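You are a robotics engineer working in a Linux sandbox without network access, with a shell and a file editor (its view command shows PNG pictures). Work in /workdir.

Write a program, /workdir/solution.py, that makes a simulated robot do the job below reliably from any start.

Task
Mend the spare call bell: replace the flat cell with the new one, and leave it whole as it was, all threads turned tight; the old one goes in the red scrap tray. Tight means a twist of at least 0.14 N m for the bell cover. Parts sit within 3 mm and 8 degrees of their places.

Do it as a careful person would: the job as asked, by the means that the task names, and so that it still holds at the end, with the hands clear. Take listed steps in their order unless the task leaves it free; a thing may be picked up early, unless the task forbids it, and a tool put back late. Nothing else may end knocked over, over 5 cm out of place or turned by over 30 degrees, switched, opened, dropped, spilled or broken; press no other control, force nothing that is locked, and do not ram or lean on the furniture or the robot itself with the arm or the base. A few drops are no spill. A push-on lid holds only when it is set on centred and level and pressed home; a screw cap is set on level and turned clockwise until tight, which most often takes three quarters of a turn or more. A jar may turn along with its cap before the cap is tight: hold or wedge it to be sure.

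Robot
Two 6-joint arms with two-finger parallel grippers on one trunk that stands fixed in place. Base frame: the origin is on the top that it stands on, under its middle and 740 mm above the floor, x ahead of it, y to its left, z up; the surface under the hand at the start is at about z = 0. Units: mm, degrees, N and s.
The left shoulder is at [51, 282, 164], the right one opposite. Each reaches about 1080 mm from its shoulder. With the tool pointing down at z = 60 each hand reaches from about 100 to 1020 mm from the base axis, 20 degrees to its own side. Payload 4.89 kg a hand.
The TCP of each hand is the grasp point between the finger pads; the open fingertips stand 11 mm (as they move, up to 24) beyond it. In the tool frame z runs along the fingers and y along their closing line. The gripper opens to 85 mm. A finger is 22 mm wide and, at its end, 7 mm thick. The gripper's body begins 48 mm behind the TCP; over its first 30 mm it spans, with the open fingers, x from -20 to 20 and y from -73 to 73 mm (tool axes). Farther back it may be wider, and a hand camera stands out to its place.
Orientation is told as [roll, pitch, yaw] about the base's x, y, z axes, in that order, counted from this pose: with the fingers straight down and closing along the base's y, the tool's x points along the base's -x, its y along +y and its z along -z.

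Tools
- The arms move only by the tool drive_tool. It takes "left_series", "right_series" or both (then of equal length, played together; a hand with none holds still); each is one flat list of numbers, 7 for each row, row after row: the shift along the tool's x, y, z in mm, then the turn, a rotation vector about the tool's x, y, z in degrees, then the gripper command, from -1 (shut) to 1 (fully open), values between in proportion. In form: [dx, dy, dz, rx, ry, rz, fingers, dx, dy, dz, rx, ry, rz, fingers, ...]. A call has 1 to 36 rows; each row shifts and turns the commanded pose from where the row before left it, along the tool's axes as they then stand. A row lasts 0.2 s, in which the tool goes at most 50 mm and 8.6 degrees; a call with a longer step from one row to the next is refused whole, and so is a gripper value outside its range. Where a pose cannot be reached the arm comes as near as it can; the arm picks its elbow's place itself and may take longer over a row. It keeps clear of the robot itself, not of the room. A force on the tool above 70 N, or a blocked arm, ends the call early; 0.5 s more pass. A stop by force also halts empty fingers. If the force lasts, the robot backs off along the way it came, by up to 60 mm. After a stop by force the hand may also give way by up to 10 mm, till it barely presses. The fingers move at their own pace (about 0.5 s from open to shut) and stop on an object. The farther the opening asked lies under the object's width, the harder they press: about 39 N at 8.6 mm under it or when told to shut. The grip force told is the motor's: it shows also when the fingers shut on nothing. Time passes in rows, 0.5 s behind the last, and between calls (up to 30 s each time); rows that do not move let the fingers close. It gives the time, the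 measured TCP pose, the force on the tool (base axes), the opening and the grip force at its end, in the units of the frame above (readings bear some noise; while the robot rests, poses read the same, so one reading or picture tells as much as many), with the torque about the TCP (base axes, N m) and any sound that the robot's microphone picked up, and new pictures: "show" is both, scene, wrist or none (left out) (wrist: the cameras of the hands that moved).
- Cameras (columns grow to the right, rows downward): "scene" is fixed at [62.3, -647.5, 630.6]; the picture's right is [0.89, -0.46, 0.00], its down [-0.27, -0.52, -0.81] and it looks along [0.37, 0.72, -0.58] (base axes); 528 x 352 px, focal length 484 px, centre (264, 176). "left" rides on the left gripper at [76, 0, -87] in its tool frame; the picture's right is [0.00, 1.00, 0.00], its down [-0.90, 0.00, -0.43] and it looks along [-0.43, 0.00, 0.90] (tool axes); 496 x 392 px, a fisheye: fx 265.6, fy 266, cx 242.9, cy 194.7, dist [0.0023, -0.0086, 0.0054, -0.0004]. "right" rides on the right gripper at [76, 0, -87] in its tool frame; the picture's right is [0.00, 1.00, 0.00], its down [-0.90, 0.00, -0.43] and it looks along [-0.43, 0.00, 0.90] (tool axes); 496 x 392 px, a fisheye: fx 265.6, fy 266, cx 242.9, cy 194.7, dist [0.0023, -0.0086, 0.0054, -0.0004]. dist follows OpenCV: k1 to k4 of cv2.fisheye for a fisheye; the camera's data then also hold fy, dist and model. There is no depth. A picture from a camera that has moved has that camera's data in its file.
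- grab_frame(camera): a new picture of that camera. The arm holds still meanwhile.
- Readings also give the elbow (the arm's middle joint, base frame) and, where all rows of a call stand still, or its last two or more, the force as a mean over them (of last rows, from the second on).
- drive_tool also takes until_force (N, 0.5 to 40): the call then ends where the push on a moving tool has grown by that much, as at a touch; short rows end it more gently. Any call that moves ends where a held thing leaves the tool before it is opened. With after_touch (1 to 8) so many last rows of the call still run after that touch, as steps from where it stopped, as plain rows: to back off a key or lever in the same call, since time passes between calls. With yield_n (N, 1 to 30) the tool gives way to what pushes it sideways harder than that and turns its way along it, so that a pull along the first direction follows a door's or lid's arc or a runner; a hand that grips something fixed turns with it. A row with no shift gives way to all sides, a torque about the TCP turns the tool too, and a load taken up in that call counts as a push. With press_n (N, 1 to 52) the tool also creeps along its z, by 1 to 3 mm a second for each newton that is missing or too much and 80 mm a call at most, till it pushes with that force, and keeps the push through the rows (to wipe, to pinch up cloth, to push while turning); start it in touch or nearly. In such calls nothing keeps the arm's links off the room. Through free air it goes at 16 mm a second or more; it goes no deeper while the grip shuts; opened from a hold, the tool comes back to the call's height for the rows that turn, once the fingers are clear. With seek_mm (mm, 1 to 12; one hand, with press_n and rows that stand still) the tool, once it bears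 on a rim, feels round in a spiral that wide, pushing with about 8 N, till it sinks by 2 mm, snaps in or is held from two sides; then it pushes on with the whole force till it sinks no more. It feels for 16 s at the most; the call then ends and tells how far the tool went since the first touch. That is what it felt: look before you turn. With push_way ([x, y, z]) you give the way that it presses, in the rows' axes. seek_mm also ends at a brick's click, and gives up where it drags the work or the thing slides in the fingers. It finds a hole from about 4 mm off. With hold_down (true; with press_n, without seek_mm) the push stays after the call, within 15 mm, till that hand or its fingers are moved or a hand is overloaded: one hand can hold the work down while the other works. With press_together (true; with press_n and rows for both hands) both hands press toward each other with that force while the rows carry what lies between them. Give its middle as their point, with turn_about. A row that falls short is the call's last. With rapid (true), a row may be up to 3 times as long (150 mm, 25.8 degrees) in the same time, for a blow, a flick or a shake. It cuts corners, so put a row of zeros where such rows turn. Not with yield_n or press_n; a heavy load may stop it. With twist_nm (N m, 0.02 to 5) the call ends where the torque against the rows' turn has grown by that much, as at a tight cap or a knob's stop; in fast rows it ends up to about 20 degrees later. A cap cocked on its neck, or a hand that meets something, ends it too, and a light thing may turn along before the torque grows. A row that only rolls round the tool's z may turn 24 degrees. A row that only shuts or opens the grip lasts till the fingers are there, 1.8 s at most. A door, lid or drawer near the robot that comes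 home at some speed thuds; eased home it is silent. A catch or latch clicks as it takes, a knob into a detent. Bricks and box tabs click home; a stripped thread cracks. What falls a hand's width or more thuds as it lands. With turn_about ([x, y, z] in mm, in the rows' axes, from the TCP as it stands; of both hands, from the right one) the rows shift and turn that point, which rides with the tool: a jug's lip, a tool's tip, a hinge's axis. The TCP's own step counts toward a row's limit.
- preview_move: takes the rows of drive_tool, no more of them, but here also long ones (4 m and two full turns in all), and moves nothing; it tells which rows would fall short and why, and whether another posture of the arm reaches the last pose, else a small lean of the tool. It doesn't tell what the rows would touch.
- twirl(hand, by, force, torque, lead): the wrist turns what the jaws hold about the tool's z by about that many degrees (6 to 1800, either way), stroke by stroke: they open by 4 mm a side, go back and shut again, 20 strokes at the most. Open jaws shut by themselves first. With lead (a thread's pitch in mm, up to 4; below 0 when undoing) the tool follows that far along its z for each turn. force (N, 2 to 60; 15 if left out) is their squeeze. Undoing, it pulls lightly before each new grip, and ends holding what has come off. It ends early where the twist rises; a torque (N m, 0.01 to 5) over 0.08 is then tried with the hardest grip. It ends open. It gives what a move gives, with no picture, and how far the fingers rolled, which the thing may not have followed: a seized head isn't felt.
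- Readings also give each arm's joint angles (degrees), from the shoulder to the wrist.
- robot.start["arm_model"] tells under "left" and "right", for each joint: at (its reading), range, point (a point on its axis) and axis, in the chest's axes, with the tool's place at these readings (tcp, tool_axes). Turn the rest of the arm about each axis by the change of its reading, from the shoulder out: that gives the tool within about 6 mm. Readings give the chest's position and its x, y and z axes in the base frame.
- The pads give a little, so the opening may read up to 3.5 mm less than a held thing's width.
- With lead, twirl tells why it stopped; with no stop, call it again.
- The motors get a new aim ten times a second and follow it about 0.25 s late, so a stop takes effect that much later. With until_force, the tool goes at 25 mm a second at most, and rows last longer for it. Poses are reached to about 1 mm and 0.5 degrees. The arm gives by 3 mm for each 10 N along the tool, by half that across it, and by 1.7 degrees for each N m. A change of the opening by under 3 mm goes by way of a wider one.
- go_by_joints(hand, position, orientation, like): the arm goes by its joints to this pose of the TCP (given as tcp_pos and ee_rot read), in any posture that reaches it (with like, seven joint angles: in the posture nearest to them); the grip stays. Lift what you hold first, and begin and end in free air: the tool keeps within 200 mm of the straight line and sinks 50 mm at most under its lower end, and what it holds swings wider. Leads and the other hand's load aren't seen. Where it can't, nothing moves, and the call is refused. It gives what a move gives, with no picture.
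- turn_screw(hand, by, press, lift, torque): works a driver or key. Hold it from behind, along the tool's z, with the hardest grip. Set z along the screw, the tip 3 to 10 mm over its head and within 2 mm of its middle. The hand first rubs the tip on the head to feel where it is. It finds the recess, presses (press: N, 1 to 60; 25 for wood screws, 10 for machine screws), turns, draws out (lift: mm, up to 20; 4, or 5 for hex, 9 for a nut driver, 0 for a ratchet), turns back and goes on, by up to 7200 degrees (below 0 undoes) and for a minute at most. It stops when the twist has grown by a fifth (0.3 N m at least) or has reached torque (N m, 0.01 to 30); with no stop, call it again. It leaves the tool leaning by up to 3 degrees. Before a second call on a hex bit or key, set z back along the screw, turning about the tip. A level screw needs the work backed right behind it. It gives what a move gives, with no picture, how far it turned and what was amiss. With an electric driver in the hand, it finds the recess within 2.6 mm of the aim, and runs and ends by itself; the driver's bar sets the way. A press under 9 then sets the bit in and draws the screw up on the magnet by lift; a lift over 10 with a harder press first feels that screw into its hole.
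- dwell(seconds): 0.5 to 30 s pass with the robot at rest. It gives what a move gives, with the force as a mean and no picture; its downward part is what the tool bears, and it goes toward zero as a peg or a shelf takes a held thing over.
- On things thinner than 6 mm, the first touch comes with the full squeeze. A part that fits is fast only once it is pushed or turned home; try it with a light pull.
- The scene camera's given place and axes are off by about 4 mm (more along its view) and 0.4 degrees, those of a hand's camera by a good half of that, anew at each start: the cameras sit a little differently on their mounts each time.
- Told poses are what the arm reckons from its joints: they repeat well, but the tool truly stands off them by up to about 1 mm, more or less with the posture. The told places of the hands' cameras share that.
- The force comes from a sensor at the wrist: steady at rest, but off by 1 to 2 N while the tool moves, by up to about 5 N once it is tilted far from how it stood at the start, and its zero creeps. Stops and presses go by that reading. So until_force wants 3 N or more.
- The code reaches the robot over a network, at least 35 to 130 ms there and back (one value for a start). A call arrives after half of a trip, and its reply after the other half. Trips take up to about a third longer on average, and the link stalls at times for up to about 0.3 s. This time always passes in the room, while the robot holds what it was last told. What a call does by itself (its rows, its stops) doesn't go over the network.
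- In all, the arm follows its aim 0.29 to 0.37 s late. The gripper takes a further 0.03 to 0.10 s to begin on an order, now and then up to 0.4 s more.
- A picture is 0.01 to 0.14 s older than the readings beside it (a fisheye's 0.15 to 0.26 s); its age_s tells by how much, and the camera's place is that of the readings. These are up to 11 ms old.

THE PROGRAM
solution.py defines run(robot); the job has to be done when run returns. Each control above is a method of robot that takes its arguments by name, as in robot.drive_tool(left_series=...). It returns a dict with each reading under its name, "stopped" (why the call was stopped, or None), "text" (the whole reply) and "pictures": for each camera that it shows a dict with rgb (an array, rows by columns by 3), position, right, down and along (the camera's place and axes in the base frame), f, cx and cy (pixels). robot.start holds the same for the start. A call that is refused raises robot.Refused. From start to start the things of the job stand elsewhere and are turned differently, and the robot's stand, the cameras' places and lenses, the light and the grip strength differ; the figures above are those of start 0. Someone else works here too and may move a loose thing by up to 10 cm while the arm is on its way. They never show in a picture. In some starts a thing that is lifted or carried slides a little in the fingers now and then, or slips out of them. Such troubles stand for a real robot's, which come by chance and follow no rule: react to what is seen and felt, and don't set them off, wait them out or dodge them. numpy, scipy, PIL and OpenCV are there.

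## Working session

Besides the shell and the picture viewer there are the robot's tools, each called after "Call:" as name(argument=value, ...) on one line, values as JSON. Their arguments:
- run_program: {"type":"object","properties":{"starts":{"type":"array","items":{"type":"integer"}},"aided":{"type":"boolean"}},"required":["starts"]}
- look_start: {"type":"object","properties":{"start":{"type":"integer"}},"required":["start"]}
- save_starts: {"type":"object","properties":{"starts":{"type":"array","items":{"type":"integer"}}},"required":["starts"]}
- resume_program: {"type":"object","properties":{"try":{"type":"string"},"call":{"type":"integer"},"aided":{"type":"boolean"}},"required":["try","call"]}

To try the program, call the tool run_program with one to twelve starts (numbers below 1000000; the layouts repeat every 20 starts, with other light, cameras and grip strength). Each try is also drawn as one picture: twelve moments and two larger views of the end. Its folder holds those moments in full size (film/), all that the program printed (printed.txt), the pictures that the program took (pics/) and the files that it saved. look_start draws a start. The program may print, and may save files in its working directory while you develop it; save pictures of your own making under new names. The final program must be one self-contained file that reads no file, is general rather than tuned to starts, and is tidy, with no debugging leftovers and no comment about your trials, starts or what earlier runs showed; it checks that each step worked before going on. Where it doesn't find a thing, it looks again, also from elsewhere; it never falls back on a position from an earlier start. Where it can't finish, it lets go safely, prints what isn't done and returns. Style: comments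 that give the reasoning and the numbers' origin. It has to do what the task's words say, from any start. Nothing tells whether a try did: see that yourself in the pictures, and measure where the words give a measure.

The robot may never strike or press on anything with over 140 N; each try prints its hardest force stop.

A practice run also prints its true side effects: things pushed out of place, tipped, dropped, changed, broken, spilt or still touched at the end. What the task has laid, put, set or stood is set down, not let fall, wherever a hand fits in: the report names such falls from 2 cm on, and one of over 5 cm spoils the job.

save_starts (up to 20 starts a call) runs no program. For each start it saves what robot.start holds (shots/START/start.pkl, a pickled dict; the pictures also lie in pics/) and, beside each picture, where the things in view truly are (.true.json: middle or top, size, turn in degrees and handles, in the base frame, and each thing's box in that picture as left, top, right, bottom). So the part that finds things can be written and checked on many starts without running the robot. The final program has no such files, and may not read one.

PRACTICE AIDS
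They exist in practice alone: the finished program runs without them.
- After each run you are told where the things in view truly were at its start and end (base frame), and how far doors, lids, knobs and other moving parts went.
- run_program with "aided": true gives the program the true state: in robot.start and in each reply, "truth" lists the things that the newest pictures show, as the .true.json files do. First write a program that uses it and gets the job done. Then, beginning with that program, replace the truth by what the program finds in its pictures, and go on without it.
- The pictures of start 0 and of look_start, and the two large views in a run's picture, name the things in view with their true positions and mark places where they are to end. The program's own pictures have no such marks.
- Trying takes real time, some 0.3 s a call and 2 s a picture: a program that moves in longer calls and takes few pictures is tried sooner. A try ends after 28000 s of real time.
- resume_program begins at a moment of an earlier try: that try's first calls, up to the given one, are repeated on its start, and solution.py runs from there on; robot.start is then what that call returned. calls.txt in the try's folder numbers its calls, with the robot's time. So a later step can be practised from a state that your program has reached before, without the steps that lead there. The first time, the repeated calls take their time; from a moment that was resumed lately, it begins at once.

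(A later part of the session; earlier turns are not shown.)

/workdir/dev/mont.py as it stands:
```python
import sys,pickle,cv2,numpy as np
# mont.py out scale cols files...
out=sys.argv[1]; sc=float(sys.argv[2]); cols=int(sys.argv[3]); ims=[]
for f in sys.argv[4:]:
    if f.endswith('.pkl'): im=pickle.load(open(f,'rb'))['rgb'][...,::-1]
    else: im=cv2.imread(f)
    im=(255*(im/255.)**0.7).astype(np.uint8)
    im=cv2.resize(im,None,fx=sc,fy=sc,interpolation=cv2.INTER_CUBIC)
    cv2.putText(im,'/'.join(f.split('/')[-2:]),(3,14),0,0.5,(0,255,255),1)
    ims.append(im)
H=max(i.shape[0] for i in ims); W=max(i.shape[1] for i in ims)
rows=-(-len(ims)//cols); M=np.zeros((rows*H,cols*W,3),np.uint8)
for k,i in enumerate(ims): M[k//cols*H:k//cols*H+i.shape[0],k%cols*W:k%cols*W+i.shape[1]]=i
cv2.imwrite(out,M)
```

```bash
cd /workdir && cat > dev/lib0.py <<'EOF'
import numpy as np, cv2, pickle, time, re
from scipy.spatial.transform import Rotation as Rot
R0 = np.diag([-1.0, 1.0, -1.0])
def rot(rpy): return Rot.from_euler('xyz', rpy, degrees=True).as_matrix() @ R0
def gcmd(w): return float(np.clip(w/42.5-1, -1, 1))
class Bot:
    def __init__(s, robot, g=1.0):
        s.r = robot; s.last = robot.start; s.g = {'left':1.0,'right':g}; s.n=0
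        s.cmd={h:s.pose(h) for h in s.g}
    def pose(s, h): return np.array(s.last[h+'_tcp_pos'],float), rot(s.last[h+'_ee_rot'])
    def sync(s,h): s.cmd[h]=s.pose(h)
    def rows(s, h, way, g=None, step=40., turn=8.):
        p,R = s.cmd[h]; out=[]
        g = s.g[h] if g is None else g
        for (q,Q) in way:
            q=np.array(q,float)
            rv = Rot.from_matrix(R.T@Q).as_rotvec(degrees=True)
            n = int(max(1,np.ceil(np.linalg.norm(q-p)/step),np.ceil(np.linalg.norm(rv)/turn)))
            d=(q-p)/n
            for i in range(n):
                out.append(list(R.T@d)+list(rv/n)+[g])
                R = R@Rot.from_rotvec(rv/n,degrees=True).as_matrix()
            p=q
        return out
    def drive(s,h,rows,**k):
        for i in range(0,len(rows),36):
            part=rows[i:i+36]
            s.last = s.r.drive_tool(**{h+'_series':[float(v) for r in part for v in r]},**k)
            s.g[h]=part[-1][6]
            p,R=s.cmd[h]
            for r in part:
                p=p+R@np.array(r[:3],float); R=R@Rot.from_rotvec(r[3:6],degrees=True).as_matrix()
            s.cmd[h]=(p,R)
            if s.last['stopped'] or 'press_n' in k: s.sync(h)
            if s.last['stopped']: break
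        return s.last
    def go(s,h,p,R=None,w=None,step=40.,turn=8.,**k):
        if R is None: R=s.cmd[h][1]
        elif np.shape(R)==(3,): R=rot(R)
        r=s.drive(h,s.rows(h,[(p,R)],None if w is None else gcmd(w),step,turn),**k)
        s.say(h,'go %s'%np.round(p,1))
        return r
    def grip(s,h,w,n=1):
        r=s.drive(h,[[0]*6+[gcmd(w)]]*n); s.say(h,'grip %s'%w); return r
    def twirl(s,h,**k):
        s.last=s.r.twirl(hand=h,**k); s.sync(h); s.say(h,'twirl %s'%k); s.g[h]=gcmd(s.last[h+'_gripper_width']-(9 if s.last[h+'_grasp_force']>2 else 0))
    def say(s,h,t=''):
        l=s.last
        print(t,'| t',l['clock'],l[h+'_tcp_pos'],l[h+'_ee_rot'],'F',l[h+'_force'],'M',l[h+'_moment'],'w',l[h+'_gripper_width'],l[h+'_grasp_force'], [x for x in l['text'].split('\n') if not x.startswith(('left_','right_','chest','clock','right joints','left joints'))])
    def snap(s,c,name=None,tr=False):
        r=s.r.grab_frame(camera=c); p=r['pictures'][c]
        s.n+=1
        if name:
            d=dict(p); d['reading']={k:v for k,v in s.last.items() if k not in('pictures',)}; d['truth']=r.get('truth')
            pickle.dump(d,open(name+'.pkl','wb'))
        if tr:
            for t in r.get('truth',[]):
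                if t['name'] not in ('bell leaflet','scrap tray','red scrap tray','cell rest'): print('   T',name,t)
        return p
EOF
cat > dev/e1.py <<'EOF'
def run(robot):
    b=Bot(robot)
    h='right'
    b.go(h,[280,-135,334],[0,0,0])
    b.go(h,[255,0,100],[0,0,0])
    b.go(h,[255,0,42.5],[0,0,0],w=72,step=15)
    b.snap(h,'a0',1)
    b.twirl(h,by=-180,force=20,lead=-2)
    b.snap(h,'a1',1)
    b.twirl(h,by=-180,force=20,lead=-2)
    b.snap(h,'a2',1)
    b.twirl(h,by=-720,force=20,lead=-2)
    b.snap(h,'a3',1)
    p,R=b.pose(h)
    b.go(h,p+[0,0,10],step=3)
    b.snap(h,'a4',1)
    b.go(h,p+[0,0,60],step=10)
    b.snap(h,'a5',1)
EOF
cat dev/lib0.py dev/e1.py > solution.py
cat > dev/last.sh <<'EOF'
ls -d /workdir/runs/* | tail -1
EOF
```

```text
(no output)
```

Call:
run_program(starts=[0], aided=true)

```text
start 0: the program ran to its end; ended at 82 s after 14 calls; force stops 0; side effects: bell cover is still touched; picture: runs/004_start0/film.png
truly, at the start (base frame, mm): bell key middle [255.0, 0.0, 49.0], turned -90.0 degrees; new cell middle [297.0, -100.0, 5.0], turned -45.0 degrees; bell cover middle [255.0, 0.0, 34.0], turned -90.0 degrees; red scrap tray top [235.0, 200.0, 4.0], turned -90.0 degrees; bell leaflet middle [502.0, -70.0, 133.0], turned -71.0 degrees; scrap tray middle [235.0, 200.0, 15.0], turned -90.0 degrees
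truly, at the end (base frame, mm): switch board middle [255.0, 0.0, 39.0], turned -89.0 degrees; bell key middle [255.0, 0.0, 49.0], turned -87.0 degrees; new cell middle [297.0, -100.0, 5.0], turned -45.0 degrees; bell cover middle [255.0, 0.0, 104.0], turned -70.0 degrees; red scrap tray top [235.0, 200.0, 4.0], turned -90.0 degrees; bell foot middle [255.0, 0.0, 24.0], turned -89.0 degrees; cell rest middle [235.0, -160.0, 5.0], turned -90.0 degrees; scrap tray middle [235.0, 200.0, 15.0], turned -90.0 degrees; bell leaflet middle [502.0, -70.0, 133.0], turned -71.0 degrees
a2 {'name': 'bell foot', 'centre': [255.0, 0.0, 24.0], 'size': [56.0, 56.0, 24.0], 'yaw': -88.0, 'tilt': 0, 'foot_top_z': [12.0, 36.0]}
twirl {'by': -720, 'force': 20, 'lead': -2} | t 79.0 [255.5, -0.1, 54.1] [0.0, 0.1, -160.2] F [0.5, 0.4, -0.4] M [-0.09, 0.05, 0.0] w 56.8 38.7 ['fingers rolled: -380.0', 'strokes: 3', 'stopped: it has come off its thread and is still held']
   T a3 {'name': 'bell key', 'centre': [255.0, 0.0, 49.0], 'size': [35.0, 33.0, 14.0], 'yaw': -87.0, 'tilt': 0, 'foot_top_z': [42.0, 56.0]}
   T a3 {'name': 'new cell', 'centre': [297.0, -100.0, 5.0], 'size': [28.0, 10.0, 10.0], 'yaw': -45.0, 'tilt': 0, 'foot_top_z': [0.0, 10.0]}
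   T a3 {'name': 'bell cover', 'centre': [255.0, 0.0, 44.0], 'size': [57.0, 57.0, 28.0], 'yaw': -70.0, 'tilt': 0, 'foot_top_z': [29.0, 58.0]}
   T a3 {'name': 'bell foot', 'centre': [255.0, 0.0, 24.0], 'size': [56.0, 56.0, 24.0], 'yaw': -89.0, 'tilt': 0, 'foot_top_z': [12.0, 36.0]}
go [ 2.555e+02 -1.000e-01  6.410e+01] | t 80.5 [255.4, -0.1, 63.7] [0.0, 0.0, -160.2] F [0.2, 0.5, -1.2] M [-0.08, 0.04, 0.0] w 56.8 39.0 []
   T a4 {'name': 'bell key', 'centre': [255.0, 0.0, 49.0], 'size': [35.0, 33.0, 14.0], 'yaw': -87.0, 'tilt': 0, 'foot_top_z': [42.0, 56.0]}
   T a4 {'name': 'new cell', 'centre': [297.0, -100.0, 5.0], 'size': [28.0, 10.0, 10.0], 'yaw': -45.0, 'tilt': 0, 'foot_top_z': [0.0, 10.0]}
   T a4 {'name': 'bell cover', 'centre': [255.0, 0.0, 53.0], 'size': [57.0, 57.0, 28.0], 'yaw': -70.0, 'tilt': 0, 'foot_top_z': [39.0, 67.0]}
   T a4 {'name': 'bell foot', 'centre': [255.0, 0.0, 24.0], 'size': [56.0, 56.0, 24.0], 'yaw': -89.0, 'tilt': 0, 'foot_top_z': [12.0, 36.0]}
go [ 2.555e+02 -1.000e-01  1.141e+02] | t 82.2 [255.3, -0.5, 113.9] [0.0, 0.1, -160.2] F [0.4, 0.4, -0.6] M [-0.06, 0.05, 0.01] w 56.8 38.4 []
   T a5 {'name': 'switch board', 'centre': [255.0, 0.0, 39.0], 'size': [33.0, 33.0, 15.0], 'yaw': -89.0, 'tilt': 0, 'foot_top_z': [32.0, 47.0]}
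   T a5 {'name': 'bell key', 'centre': [255.0, 0.0, 49.0], 'size': [35.0, 33.0, 14.0], 'yaw': -87.0, 'tilt': 0, 'foot_top_z': [42.0, 56.0]}
   T a5 {'name': 'new cell', 'centre': [297.0, -100.0, 5.0], 'size': [28.0, 10.0, 10.0], 'yaw': -45.0, 'tilt': 0, 'foot_top_z': [0.0, 10.0]}
   T a5 {'name': 'bell cover', 'centre': [255.0, 0.0, 104.0], 'size': [57.0, 57.0, 28.0], 'yaw': -70.0, 'tilt': 0, 'foot_top_z': [89.0, 118.0]}
   T a5 {'name': 'bell foot', 'centre': [255.0, 0.0, 24.0], 'size': [56.0, 56.0, 24.0], 'yaw': -89.0, 'tilt': 0, 'foot_top_z': [12.0, 36.0]}
```

```bash
cd /workdir && F=$(sh dev/last.sh); cat $F/printed.txt; python3 dev/mont.py m1.png 1.2 3 $F/a?.pkl
```

```text
go [ 280 -135  334] | t 2.0 [279.6, -134.7, 333.8] [0.0, -0.2, 0.0] F [0.5, 0.1, -0.5] M [-0.02, 0.08, 0.01] w 85.1 0.1 []
go [255   0 100] | t 4.1 [254.8, 0.0, 99.9] [-0.2, 0.0, 0.0] F [0.3, 0.0, -0.3] M [0.01, 0.03, 0.01] w 85.1 0.0 []
go [255.    0.   42.5] | t 5.5 [254.6, -0.2, 42.5] [-0.1, 0.1, 0.0] F [-0.4, 0.0, 0.2] M [-0.02, -0.04, 0.04] w 72.0 0.0 []
   T a0 {'name': 'bell key', 'centre': [255.0, 0.0, 49.0], 'size': [35.0, 33.0, 14.0], 'yaw': -90.0, 'tilt': 0, 'foot_top_z': [42.0, 56.0]}
   T a0 {'name': 'new cell', 'centre': [297.0, -100.0, 5.0], 'size': [28.0, 10.0, 10.0], 'yaw': -45.0, 'tilt': 0, 'foot_top_z': [0.0, 10.0]}
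   T a0 {'name': 'bell cover', 'centre': [255.0, 0.0, 34.0], 'size': [57.0, 57.0, 28.0], 'yaw': -90.0, 'tilt': 0, 'foot_top_z': [20.0, 48.0]}
   T a0 {'name': 'bell foot', 'centre': [255.0, 0.0, 24.0], 'size': [56.0, 56.0, 24.0], 'yaw': -90.0, 'tilt': 0, 'foot_top_z': [12.0, 36.0]}
twirl {'by': -180, 'force': 20, 'lead': -2} | t 17.2 [255.1, 0.2, 43.7] [-0.1, 0.0, 180.0] F [0.2, 0.2, -0.2] M [-0.05, 0.03, 0.0] w 70.4 0.0 ['fingers rolled: -180.0', 'strokes: 2']
   T a1 {'name': 'bell key', 'centre': [255.0, 0.0, 49.0], 'size': [35.0, 33.0, 14.0], 'yaw': -89.0, 'tilt': 0, 'foot_top_z': [42.0, 56.0]}
   T a1 {'name': 'new cell', 'centre': [297.0, -100.0, 5.0], 'size': [28.0, 10.0, 10.0], 'yaw': -45.0, 'tilt': 0, 'foot_top_z': [0.0, 10.0]}
   T a1 {'name': 'bell cover', 'centre': [255.0, 0.0, 35.0], 'size': [57.0, 57.0, 28.0], 'yaw': 90.0, 'tilt': 0, 'foot_top_z': [21.0, 49.0]}
   T a1 {'name': 'bell foot', 'centre': [255.0, 0.0, 24.0], 'size': [56.0, 56.0, 24.0], 'yaw': -89.0, 'tilt': 0, 'foot_top_z': [12.0, 36.0]}
twirl {'by': -180, 'force': 20, 'lead': -2} | t 47.0 [254.9, 0.3, 45.8] [0.2, 0.0, -180.0] F [0.0, 0.4, -0.1] M [-0.07, 0.01, 0.0] w 70.4 0.1 ['fingers rolled: -180.0', 'strokes: 3']
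   T a2 {'name': 'bell key', 'centre': [255.0, 0.0, 49.0], 'size': [35.0, 33.0, 14.0], 'yaw': -88.0, 'tilt': 0, 'foot_top_z': [42.0, 56.0]}
   T a2 {'name': 'new cell', 'centre': [297.0, -100.0, 5.0], 'size': [28.0, 10.0, 10.0], 'yaw': -45.0, 'tilt': 0, 'foot_top_z': [0.0, 10.0]}
   T a2 {'name': 'bell cover', 'centre': [255.0, 0.0, 36.0], 'size': [57.0, 57.0, 28.0], 'yaw': -90.0, 'tilt': 0, 'foot_top_z': [22.0, 50.0]}
   T a2 {'name': 'bell foot', 'centre': [255.0, 0.0, 24.0], 'size': [56.0, 56.0, 24.0], 'yaw': -88.0, 'tilt': 0, 'foot_top_z': [12.0, 36.0]}
twirl {'by': -720, 'force': 20, 'lead': -2} | t 79.0 [255.5, -0.1, 54.1] [0.0, 0.1, -160.2] F [0.5, 0.4, -0.4] M [-0.09, 0.05, 0.0] w 56.8 38.7 ['fingers rolled: -380.0', 'strokes: 3', 'stopped: it has come off its thread and is still held']
   T a3 {'name': 'bell key', 'centre': [255.0, 0.0, 49.0], 'size': [35.0, 33.0, 14.0], 'yaw': -87.0, 'tilt': 0, 'foot_top_z': [42.0, 56.0]}
   T a3 {'name': 'new cell', 'centre': [297.0, -100.0, 5.0], 'size': [28.0, 10.0, 10.0], 'yaw': -45.0, 'tilt': 0, 'foot_top_z': [0.0, 10.0]}
   T a3 {'name': 'bell cover', 'centre': [255.0, 0.0, 44.0], 'size': [57.0, 57.0, 28.0], 'yaw': -70.0, 'tilt': 0, 'foot_top_z': [29.0, 58.0]}
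   T a3 {'name': 'bell foot', 'centre': [255.0, 0.0, 24.0], 'size': [56.0, 56.0, 24.0], 'yaw': -89.0, 'tilt': 0, 'foot_top_z': [12.0, 36.0]}
go [ 2.555e+02 -1.000e-01  6.410e+01] | t 80.5 [255.4, -0.1, 63.7] [0.0, 0.0, -160.2] F [0.2, 0.5, -1.2] M [-0.08, 0.04, 0.0] w 56.8 39.0 []
   T a4 {'name': 'bell key', 'centre': [255.0, 0.0, 49.0], 'size': [35.0, 33.0, 14.0], 'yaw': -87.0, 'tilt': 0, 'foot_top_z': [42.0, 56.0]}
   T a4 {'name': 'new cell', 'centre': [297.0, -100.0, 5.0], 'size': [28.0, 10.0, 10.0], 'yaw': -45.0, 'tilt': 0, 'foot_top_z': [0.0, 10.0]}
   T a4 {'name': 'bell cover', 'centre': [255.0, 0.0, 53.0], 'size': [57.0, 57.0, 28.0], 'yaw': -70.0, 'tilt': 0, 'foot_top_z': [39.0, 67.0]}
   T a4 {'name': 'bell foot', 'centre': [255.0, 0.0, 24.0], 'size': [56.0, 56.0, 24.0], 'yaw': -89.0, 'tilt': 0, 'foot_top_z': [12.0, 36.0]}
go [ 2.555e+02 -1.000e-01  1.141e+02] | t 82.2 [255.3, -0.5, 113.9] [0.0, 0.1, -160.2] F [0.4, 0.4, -0.6] M [-0.06, 0.05, 0.01] w 56.8 38.4 []
   T a5 {'name': 'switch board', 'centre': [255.0, 0.0, 39.0], 'size': [33.0, 33.0, 15.0], 'yaw': -89.0, 'tilt': 0, 'foot_top_z': [32.0, 47.0]}
   T a5 {'name': 'bell key', 'centre': [255.0, 0.0, 49.0], 'size': [35.0, 33.0, 14.0], 'yaw': -87.0, 'tilt': 0, 'foot_top_z': [42.0, 56.0]}
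   T a5 {'name': 'new cell', 'centre': [297.0, -100.0, 5.0], 'size': [28.0, 10.0, 10.0], 'yaw': -45.0, 'tilt': 0, 'foot_top_z': [0.0, 10.0]}
   T a5 {'name': 'bell cover', 'centre': [255.0, 0.0, 104.0], 'size': [57.0, 57.0, 28.0], 'yaw': -70.0, 'tilt': 0, 'foot_top_z': [89.0, 118.0]}
   T a5 {'name': 'bell foot', 'centre': [255.0, 0.0, 24.0], 'size': [56.0, 56.0, 24.0], 'yaw': -89.0, 'tilt': 0, 'foot_top_z': [12.0, 36.0]}
```

View /workdir/m1.png

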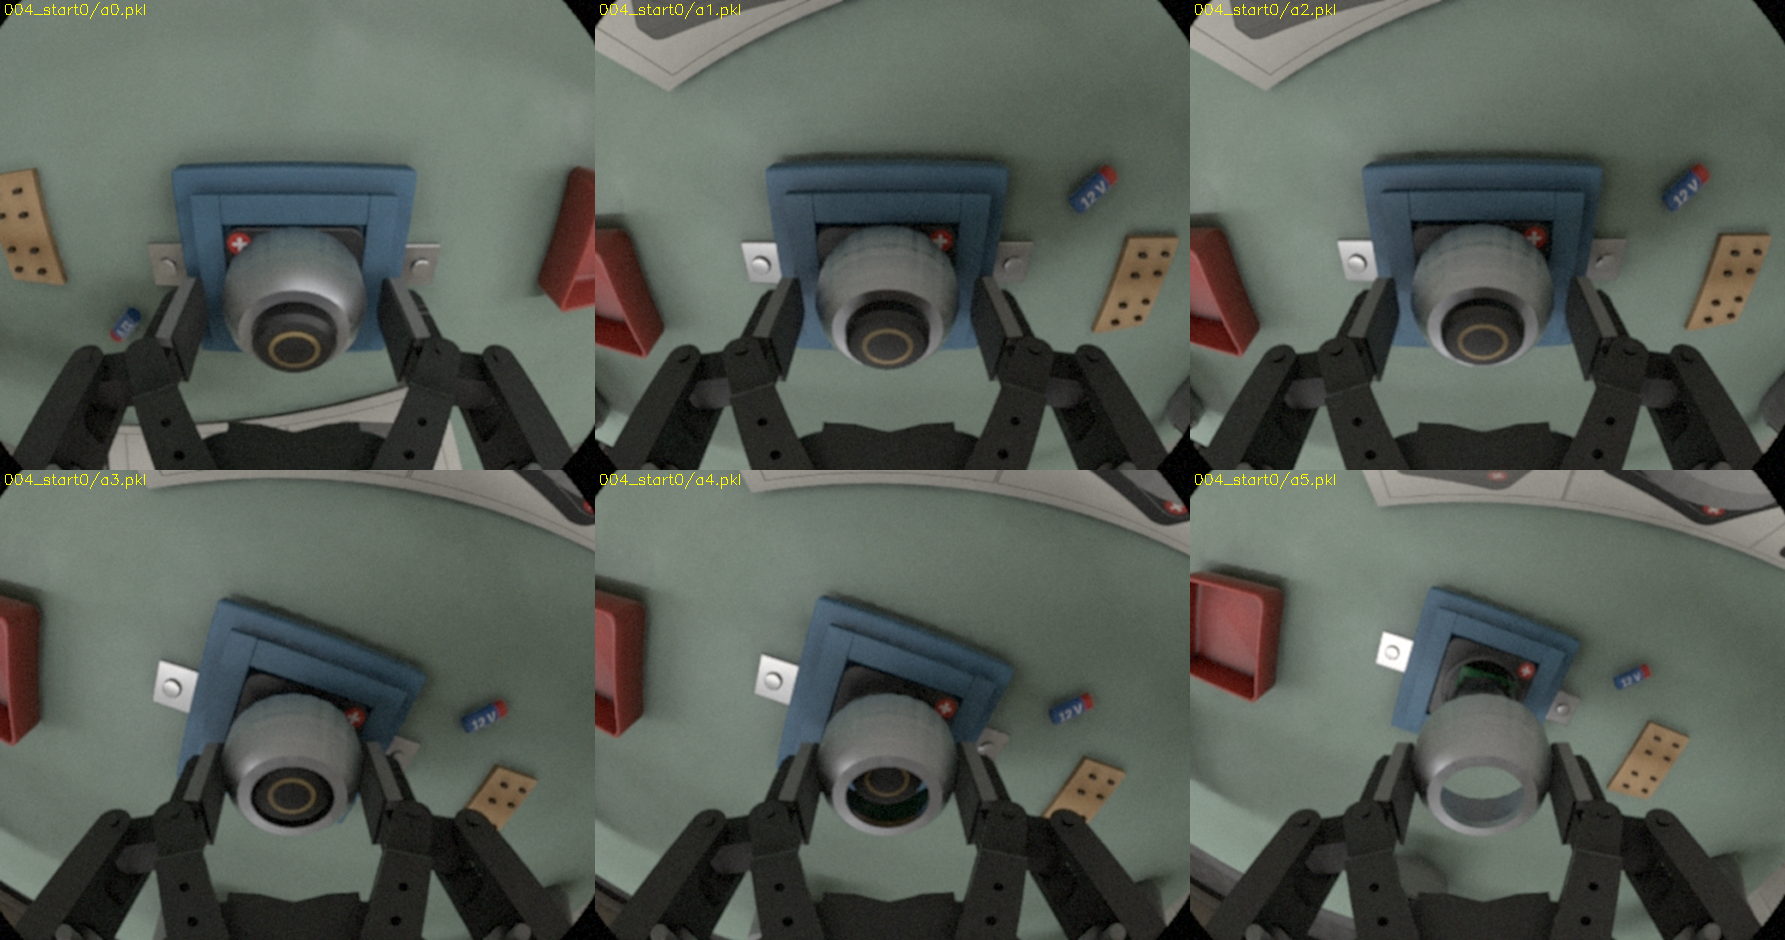

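```bash
cd /workdir && cat runs/004_start0/calls.txt | tail -3; cat > dev/e1.py <<'EOF'
def views(b,h,n,c):
    x,y,z=c
    b.go(h,[x+10,y,z+35],[0,0,0],w=85); b.snap(h,n+'0',1)
    b.go(h,[x-12,y,z+35],[0,30,0]); b.snap(h,n+'1')
    b.go(h,[x,y+10,z+35],[0,0,90]); b.snap(h,n+'2')
    b.go(h,[x+10,y,z+45],[0,0,0])
def run(robot):
    b=Bot(robot,gcmd(48))
    h='right'
    b.say(h,'start')
    b.go(h,[255,0,114],[0,0,-80])
    b.go(h,[160,-60,114],[0,0,0])
    b.go(h,[160,-60,30],[0,0,0])
    b.go(h,[160,-60,10],[0,0,0],step=2,until_force=4)
    b.grip(h,75)
    b.go(h,[160,-60,90],[0,0,0],w=85)
    b.snap(h,'c0',1)
    views(b,h,'k',[255,0,56])
    b.go(h,[255,0,90],[0,0,0],w=45)
    b.go(h,[255,0,71],[0,0,0],step=8)
    b.grip(h,24)
    b.snap(h,'k3',1)
    b.go(h,[255,0,110],[0,0,0],step=5)
    b.snap(h,'k4',1)
    b.go(h,[160,40,110],[0,0,0])
    b.go(h,[160,40,40],[0,0,0])
    b.go(h,[160,40,10],[0,0,0],step=2,until_force=4)
    b.grip(h,45)
    b.go(h,[165,40,60],[0,0,0],w=85)
    b.snap(h,'k5',1)
    b.go(h,[165,40,110],[0,0,0],w=85)
    views(b,h,'b',[255,0,42])
EOF
cat dev/lib0.py dev/e1.py > solution.py
```

```text
12 80.6 s grab_frame
13 82.2 s drive_tool
14 82.3 s grab_frame
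```

Call:
resume_program(try="004_start0", call=13, aided=true)

```text
start 0: the program ran to its end; ended at 121 s after 34 calls; force stops 1, the hardest at 78 N; side effects: bell foot was pushed out of place; picture: runs/005_start0/film.png
truly, at the start (base frame, mm): bell key middle [255.0, 0.0, 49.0], turned -90.0 degrees; new cell middle [297.0, -100.0, 5.0], turned -45.0 degrees; bell cover middle [255.0, 0.0, 34.0], turned -90.0 degrees; red scrap tray top [235.0, 200.0, 4.0], turned -90.0 degrees; bell leaflet middle [502.0, -70.0, 133.0], turned -71.0 degrees; scrap tray middle [235.0, 200.0, 15.0], turned -90.0 degrees
truly, at the end (base frame, mm): bell key middle [153.0, 41.0, 37.0], turned 180.0 degrees; new cell middle [297.0, -100.0, 5.0], turned -45.0 degrees; bell cover middle [153.0, 41.0, 26.0], turned 139.0 degrees; red scrap tray top [235.0, 200.0, 4.0], turned -90.0 degrees; bell foot middle [153.0, 41.0, 12.0], turned 179.0 degrees; cell rest middle [235.0, -160.0, 5.0], turned -90.0 degrees; scrap tray middle [235.0, 200.0, 15.0], turned -90.0 degrees; bell leaflet middle [502.0, -70.0, 133.0], turned -71.0 degrees
0.8] F [-0.8, 0.7, 2.9] M [-0.14, -0.02, 0.01] w 57.9 38.6 ['stops so far: 1, the hardest at 78 N', "stopped in row 1 (right hand): the force on the tool changed by as much as was asked; the commanded pose now lies on the row's line, as far along as the tool got"]
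grip 45 | t 109.4 [155.7, 38.0, 44.3] [0.4, -1.1, 0.8] F [-0.9, 0.2, -0.3] M [-0.07, -0.1, 0.0] w 57.9 38.8 ['stops so far: 1, the hardest at 78 N']
go [165  40  60] | t 110.8 [164.8, 39.4, 59.9] [-0.3, -0.1, -0.2] F [-0.4, 0.6, -0.7] M [-0.11, -0.05, 0.0] w 85.1 0.1 ['stops so far: 1, the hardest at 78 N']
   T k5 {'name': 'bell key', 'centre': [153.0, 41.0, 37.0], 'size': [35.0, 33.0, 14.0], 'yaw': 180.0, 'tilt': 0, 'foot_top_z': [30.0, 44.0]}
   T k5 {'name': 'new cell', 'centre': [297.0, -100.0, 5.0], 'size': [28.0, 10.0, 10.0], 'yaw': -45.0, 'tilt': 0, 'foot_top_z': [0.0, 10.0]}
   T k5 {'name': 'bell cover', 'centre': [153.0, 41.0, 26.0], 'size': [57.0, 57.0, 28.0], 'yaw': 139.0, 'tilt': 0, 'foot_top_z': [12.0, 40.0]}
   T k5 {'name': 'bell foot', 'centre': [153.0, 41.0, 12.0], 'size': [56.0, 56.0, 24.0], 'yaw': 179.0, 'tilt': 0, 'foot_top_z': [0.0, 24.0]}
go [165  40 110] | t 112.1 [164.6, 38.9, 109.8] [-0.2, -0.2, -0.2] F [0.0, 0.3, -0.7] M [-0.09, 0.0, 0.01] w 85.1 0.1 ['stops so far: 1, the hardest at 78 N']
go [265   0  77] | t 113.4 [265.5, -0.5, 76.7] [-0.2, 0.1, -0.2] F [-0.7, 0.0, 0.0] M [-0.03, -0.13, 0.02] w 85.1 0.0 ['stops so far: 1, the hardest at 78 N']
   T b0 {'name': 'bell key', 'centre': [153.0, 41.0, 37.0], 'size': [35.0, 33.0, 14.0], 'yaw': 180.0, 'tilt': 0, 'foot_top_z': [30.0, 44.0]}
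   T b0 {'name': 'new cell', 'centre': [297.0, -100.0, 5.0], 'size': [28.0, 10.0, 10.0], 'yaw': -45.0, 'tilt': 0, 'foot_top_z': [0.0, 10.0]}
   T b0 {'name': 'bell cover', 'centre': [153.0, 41.0, 26.0], 'size': [57.0, 57.0, 28.0], 'yaw': 139.0, 'tilt': 0, 'foot_top_z': [12.0, 40.0]}
   T b0 {'name': 'bell foot', 'centre': [153.0, 41.0, 12.0], 'size': [56.0, 56.0, 24.0], 'yaw': 179.0, 'tilt': 0, 'foot_top_z': [0.0, 24.0]}
go [243   0  77] | t 114.9 [242.9, -1.1, 76.3] [-0.1, 29.8, 0.0] F [-0.6, 0.8, 1.2] M [-0.17, -0.14, 0.05] w 85.1 0.1 ['stops so far: 1, the hardest at 78 N']
go [255  10  77] | t 118.0 [255.1, 9.8, 76.6] [0.0, 0.0, 90.0] F [-0.1, -0.1, 0.0] M [0.02, -0.04, 0.03] w 85.1 0.1 ['stops so far: 1, the hardest at 78 N']
go [265   0  87] | t 121.1 [264.6, -0.7, 86.6] [-0.1, 0.0, -0.2] F [-0.3, 0.8, -0.7] M [-0.13, -0.04, 0.01] w 85.1 0.0 ['stops so far: 1, the hardest at 78 N']
```

```bash
cd /workdir && F=$(sh dev/last.sh); echo $F; grep -v "new cell\|bell foot" $F/printed.txt; python3 dev/mont.py m1.png 1.4 3 $F/k?.pkl $F/b?.pkl
```

```text
/workdir/runs/005_start0
start | t 82.2 [255.2, -0.2, 113.9] [0.0, 0.1, -160.2] F [0.4, 0.4, -0.6] M [-0.06, 0.05, 0.01] w 56.8 38.9 []
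go [255   0 114] | t 83.7 [254.4, 0.3, 113.4] [0.0, 0.0, -136.3] F [0.2, 0.0, -0.9] M [0.0, 0.01, 0.0] w 56.8 38.7 ['right hand out of reach, approached as far as the arm can: row 4 (row 4: joint 6 at its end (1 is at the shoulder); short by 1.0 mm and 5.0 degrees)']
go [160 -60 114] | t 84.5 [253.6, 0.9, 113.4] [0.0, 0.0, -135.9] F [-0.4, 0.1, -0.6] M [-0.02, -0.05, 0.02] w 56.8 38.6 ['right hand out of reach, approached as far as the arm can: row 1 (row 1: joint 6 at its end (1 is at the shoulder); short by 9.0 mm and 7.0 degrees)']
go [160 -60  30] | t 85.8 [255.3, 1.8, 39.8] [0.0, 0.2, -136.0] F [0.0, -3.6, 29.3] M [-0.1, 0.13, -0.04] w 56.8 39.0 []
go [160 -60  10] | t 86.8 [254.9, 1.6, 39.9] [0.0, 0.1, -136.0] F [2.4, 0.6, 3.5] M [-0.07, 0.02, 0.01] w 56.8 37.8 ["stopped in row 2 (right hand): the force on the tool changed by as much as was asked; the commanded pose now lies on the row's line, as far along as the tool got"]
grip 75 | t 88.3 [254.9, 1.6, 39.7] [0.0, 0.0, -135.9] F [-0.1, 0.5, 0.0] M [-0.08, -0.03, 0.03] w 75.5 0.1 []
go [160 -60  90] | t 89.7 [254.0, 2.2, 39.8] [0.5, 0.2, -135.9] F [-0.3, 0.4, -0.7] M [-0.06, -0.06, 0.02] w 85.1 0.1 ['right hand out of reach, approached as far as the arm can: row 1 (row 1: joint 6 at its end (1 is at the shoulder); short by 7.0 mm and 7.0 degrees)']
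   T c0 {'name': 'bell key', 'centre': [254.0, 0.0, 49.0], 'size': [35.0, 33.0, 14.0], 'yaw': -88.0, 'tilt': 0, 'foot_top_z': [42.0, 56.0]}
   T c0 {'name': 'bell cover', 'centre': [254.0, 0.0, 38.0], 'size': [57.0, 57.0, 28.0], 'yaw': -45.0, 'tilt': 0, 'foot_top_z': [24.0, 52.0]}
go [265   0  91] | t 90.7 [246.3, -15.8, 40.8] [0.9, 0.1, -136.4] F [-0.2, 0.1, 0.2] M [-0.04, -0.03, 0.0] w 85.1 0.0 ['right hand out of reach, approached as far as the arm can: row 1 (row 1: joint 6 at its end (1 is at the shoulder); short by 11.0 mm and 1.0 degrees)']
   T k0 {'name': 'bell key', 'centre': [254.0, 0.0, 49.0], 'size': [35.0, 33.0, 14.0], 'yaw': -88.0, 'tilt': 0, 'foot_top_z': [42.0, 56.0]}
   T k0 {'name': 'bell cover', 'centre': [254.0, 0.0, 38.0], 'size': [57.0, 57.0, 28.0], 'yaw': -45.0, 'tilt': 0, 'foot_top_z': [24.0, 52.0]}
go [243   0  91] | t 92.2 [262.1, -0.4, 40.7] [1.1, 29.9, -135.9] F [-0.1, 0.5, -1.0] M [-0.01, -0.16, -0.05] w 85.1 0.0 []
go [255  10  91] | t 93.1 [261.4, -0.2, 40.5] [1.1, 30.0, -135.9] F [0.1, 0.5, -1.4] M [0.0, -0.09, -0.03] w 85.1 0.0 ['right hand out of reach, approached as far as the arm can: row 1 (row 1: joint 6 at its end (1 is at the shoulder); short by 2.0 mm and 8.0 degrees)']
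go [265   0 101] | t 96.2 [255.1, 8.1, 53.7] [-29.3, 1.0, 133.7] F [-4.0, -5.4, 2.2] M [-0.23, 0.2, -0.01] w 85.6 0.2 []
go [255   0  90] | t 97.4 [250.2, 0.3, 52.1] [-25.1, -0.8, 132.6] F [-9.7, -0.3, -4.7] M [0.11, 0.27, -0.15] w 65.3 4.6 ['stops so far: 1, the hardest at 78 N', 'stopped in row 1 (right hand): the force on the tool passed its limit at 78 N (the readings are from after the stop); the commanded pose is now the measured one']
go [255   0  71] | t 101.4 [250.3, -1.6, 72.0] [0.4, -1.0, 0.7] F [-0.4, 0.3, -1.0] M [-0.07, -0.06, -0.01] w 57.6 39.0 ['stops so far: 1, the hardest at 78 N']
grip 24 | t 102.3 [250.4, -1.6, 72.0] [0.4, -1.1, 0.8] F [-0.1, 0.6, -1.2] M [-0.11, -0.04, 0.0] w 57.6 39.1 ['stops so far: 1, the hardest at 78 N']
   T k3 {'name': 'bell key', 'centre': [245.0, -9.0, 68.0], 'size': [35.0, 33.0, 14.0], 'yaw': 179.0, 'tilt': 22, 'foot_top_z': [53.0, 83.0]}
   T k3 {'name': 'bell cover', 'centre': [247.0, -5.0, 58.0], 'size': [57.0, 57.0, 28.0], 'yaw': 140.0, 'tilt': 22, 'foot_top_z': [31.0, 85.0]}
go [255   0 110] | t 104.6 [250.0, -1.9, 110.9] [0.4, -1.0, 0.8] F [0.2, 0.2, -1.5] M [-0.06, 0.02, -0.02] w 57.6 39.1 ['stops so far: 1, the hardest at 78 N']
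   T k4 {'name': 'bell key', 'centre': [245.0, -9.0, 107.0], 'size': [35.0, 33.0, 14.0], 'yaw': 179.0, 'tilt': 22, 'foot_top_z': [93.0, 122.0]}
   T k4 {'name': 'bell cover', 'centre': [247.0, -5.0, 97.0], 'size': [57.0, 57.0, 28.0], 'yaw': 140.0, 'tilt': 22, 'foot_top_z': [70.0, 124.0]}
go [160  40 110] | t 105.9 [153.7, 36.7, 109.2] [0.4, -1.1, 0.8] F [0.5, -0.4, -1.3] M [0.06, 0.08, 0.01] w 57.6 39.2 ['stops so far: 1, the hardest at 78 N']
go [160  40  40] | t 106.9 [155.6, 38.0, 43.6] [0.3, -1.2, 0.8] F [2.7, 1.7, 9.8] M [-0.16, -0.16, 0.08] w 57.9 38.7 ['stops so far: 1, the hardest at 78 N']
go [160  40  10] | t 107.7 [155.5, 38.0, 44.1] [0.4, -1.1, 0.8] F [-0.8, 0.7, 2.9] M [-0.14, -0.02, 0.01] w 57.9 38.6 ['stops so far: 1, the hardest at 78 N', "stopped in row 1 (right hand): the force on the tool changed by as much as was asked; the commanded pose now lies on the row's line, as far along as the tool got"]
grip 45 | t 109.4 [155.7, 38.0, 44.3] [0.4, -1.1, 0.8] F [-0.9, 0.2, -0.3] M [-0.07, -0.1, 0.0] w 57.9 38.8 ['stops so far: 1, the hardest at 78 N']
go [165  40  60] | t 110.8 [164.8, 39.4, 59.9] [-0.3, -0.1, -0.2] F [-0.4, 0.6, -0.7] M [-0.11, -0.05, 0.0] w 85.1 0.1 ['stops so far: 1, the hardest at 78 N']
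   T k5 {'name': 'bell key', 'centre': [153.0, 41.0, 37.0], 'size': [35.0, 33.0, 14.0], 'yaw': 180.0, 'tilt': 0, 'foot_top_z': [30.0, 44.0]}
   T k5 {'name': 'bell cover', 'centre': [153.0, 41.0, 26.0], 'size': [57.0, 57.0, 28.0], 'yaw': 139.0, 'tilt': 0, 'foot_top_z': [12.0, 40.0]}
go [165  40 110] | t 112.1 [164.6, 38.9, 109.8] [-0.2, -0.2, -0.2] F [0.0, 0.3, -0.7] M [-0.09, 0.0, 0.01] w 85.1 0.1 ['stops so far: 1, the hardest at 78 N']
go [265   0  77] | t 113.4 [265.5, -0.5, 76.7] [-0.2, 0.1, -0.2] F [-0.7, 0.0, 0.0] M [-0.03, -0.13, 0.02] w 85.1 0.0 ['stops so far: 1, the hardest at 78 N']
   T b0 {'name': 'bell key', 'centre': [153.0, 41.0, 37.0], 'size': [35.0, 33.0, 14.0], 'yaw': 180.0, 'tilt': 0, 'foot_top_z': [30.0, 44.0]}
   T b0 {'name': 'bell cover', 'centre': [153.0, 41.0, 26.0], 'size': [57.0, 57.0, 28.0], 'yaw': 139.0, 'tilt': 0, 'foot_top_z': [12.0, 40.0]}
go [243   0  77] | t 114.9 [242.9, -1.1, 76.3] [-0.1, 29.8, 0.0] F [-0.6, 0.8, 1.2] M [-0.17, -0.14, 0.05] w 85.1 0.1 ['stops so far: 1, the hardest at 78 N']
go [255  10  77] | t 118.0 [255.1, 9.8, 76.6] [0.0, 0.0, 90.0] F [-0.1, -0.1, 0.0] M [0.02, -0.04, 0.03] w 85.1 0.1 ['stops so far: 1, the hardest at 78 N']
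go [265   0  87] | t 121.1 [264.6, -0.7, 86.6] [-0.1, 0.0, -0.2] F [-0.3, 0.8, -0.7] M [-0.13, -0.04, 0.01] w 85.1 0.0 ['stops so far: 1, the hardest at 78 N']
```

View /workdir/m1.png

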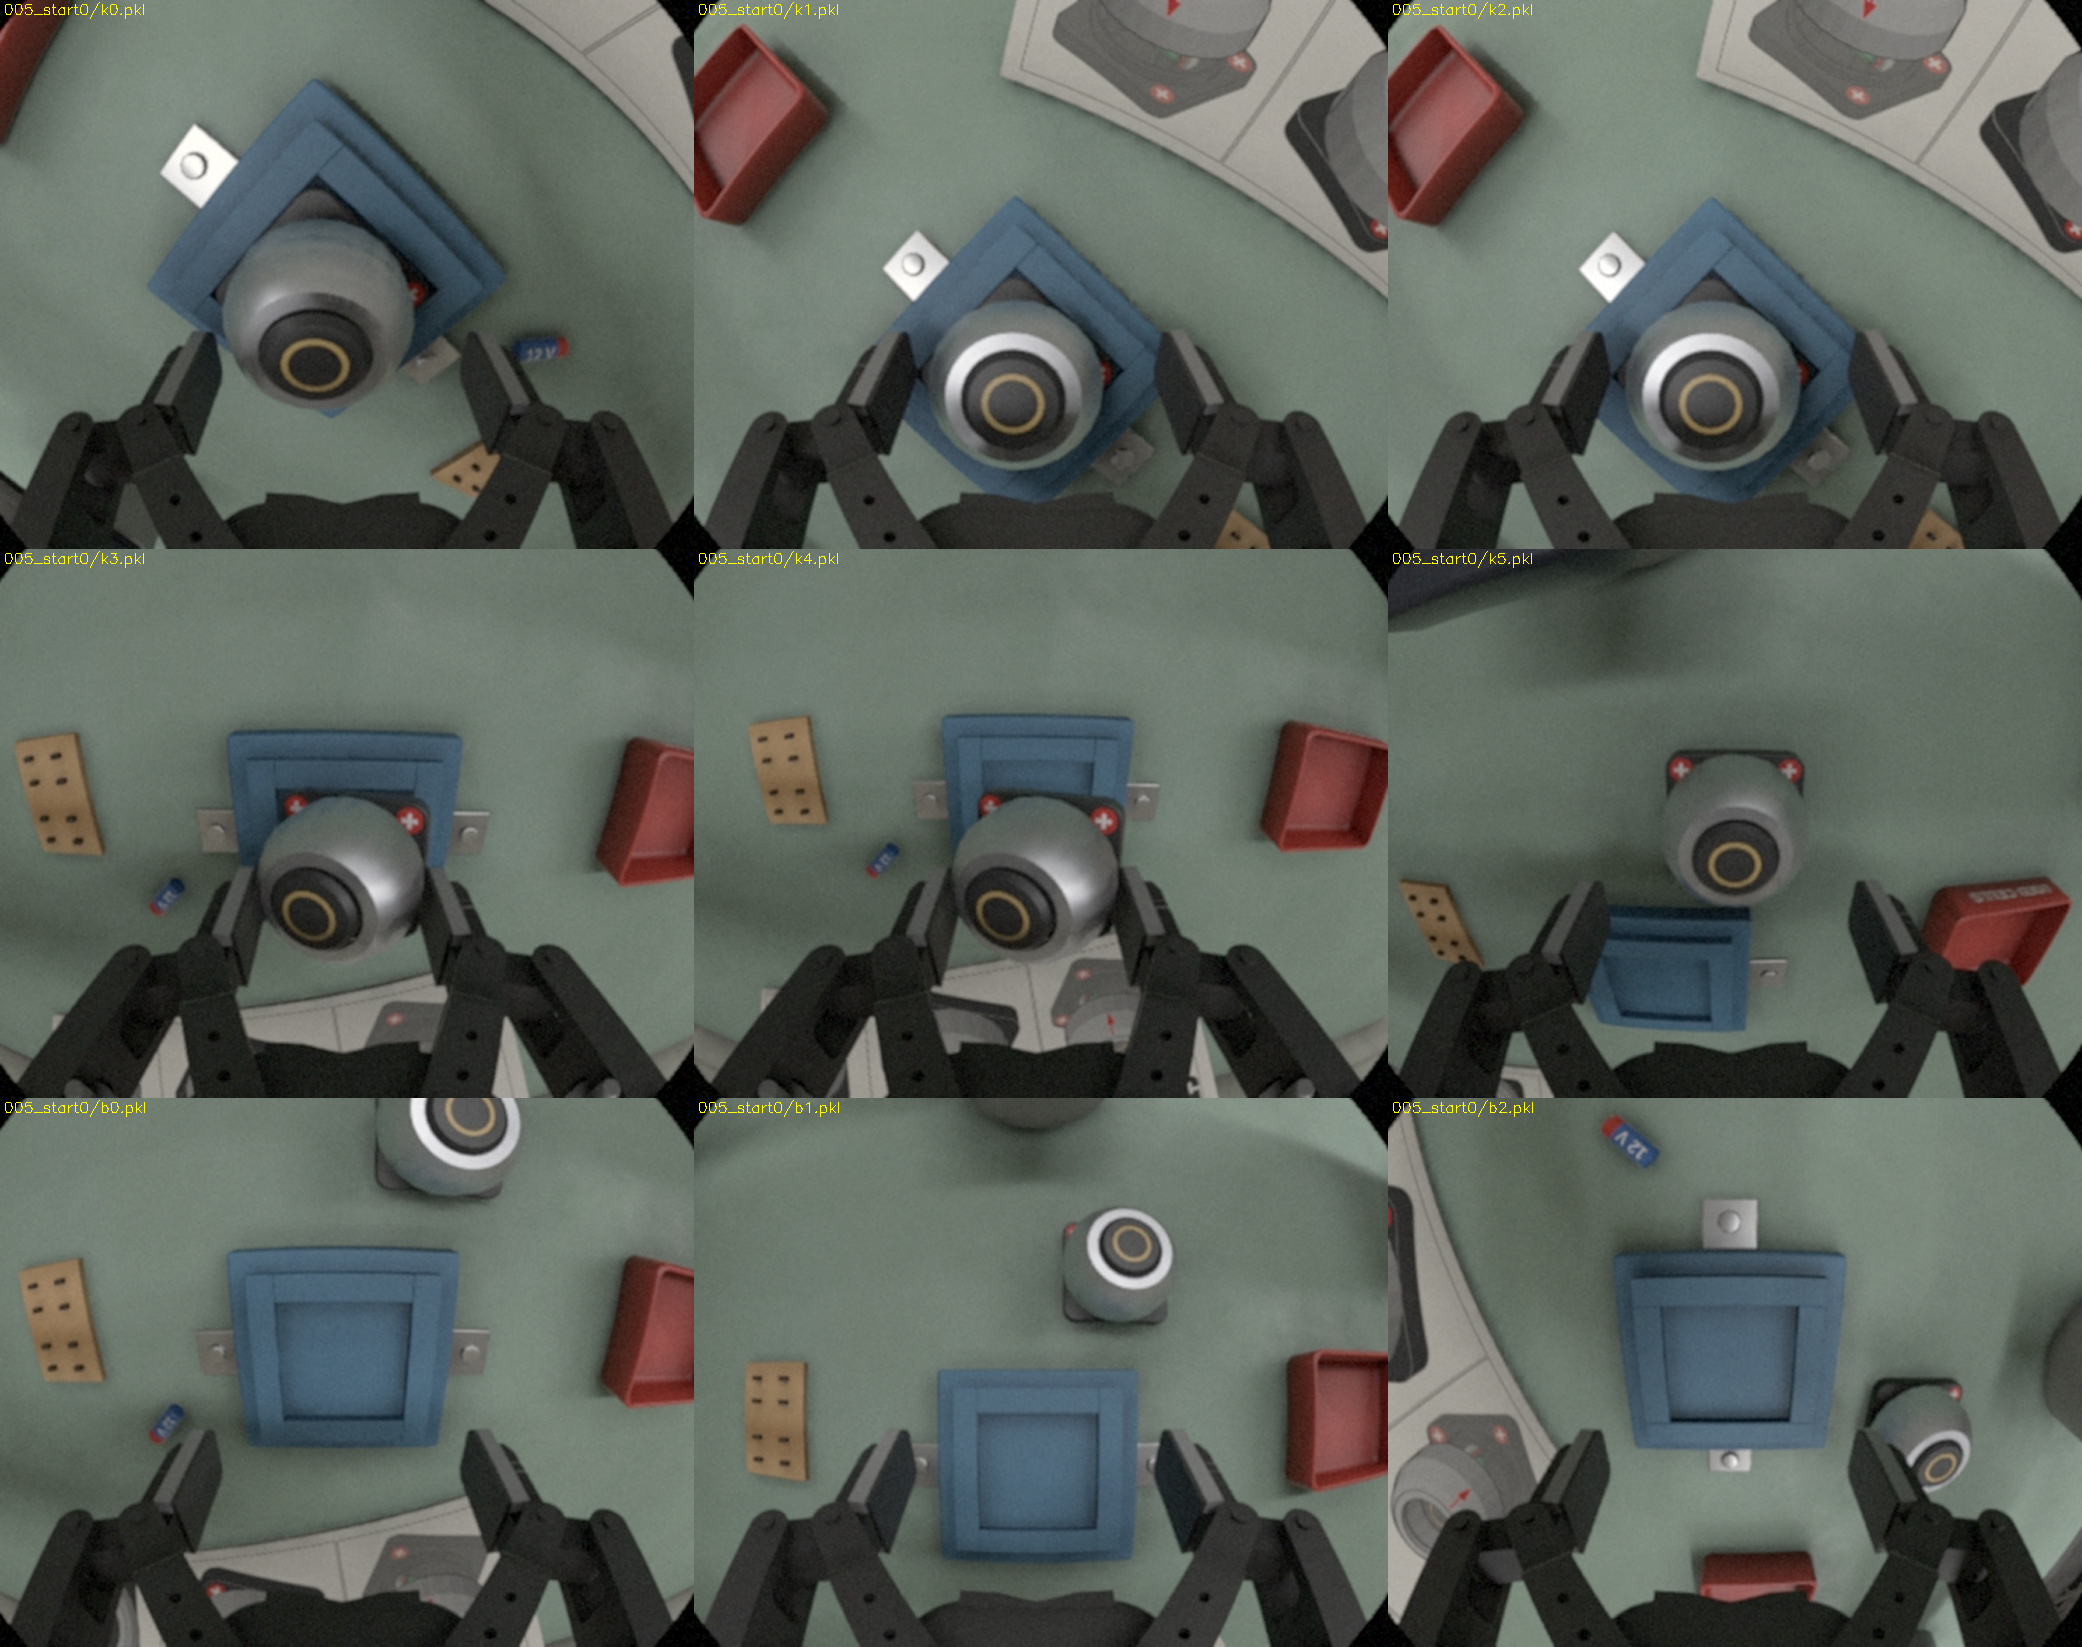

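```bash
cd /workdir && python3 - <<'EOF'
s=open('dev/lib0.py').read()
s=s.replace("""            if s.last['stopped']: break""","""            if 'out of reach' in s.last['text']: s.say(h,'SHORT'); raise SystemExit
            if s.last['stopped']: break""")
s=s.replace("""    def grip(""","""    def yaw(s,h):
        q=s.last[h+'_joint angles']; return (q[0]-q[6])*(1 if h=='right' else -1)
    def unwind(s,h,to=0):
        y=s.yaw(h); n=int(abs(y-to)//20)+1
        s.drive(h,[[0,0,0,0,0,(y-to)/n,s.g[h]]]*n); s.say(h,'unwind')
    def grip(""")
open('dev/lib0.py','w').write(s)
s=open('dev/e1.py').read()
s=s.replace("b.go(h,[255,0,114],[0,0,-80])","b.unwind(h)")
open('dev/e1.py','w').write(s)
EOF
cat dev/lib0.py dev/e1.py > solution.py
```

```text
(no output)
```

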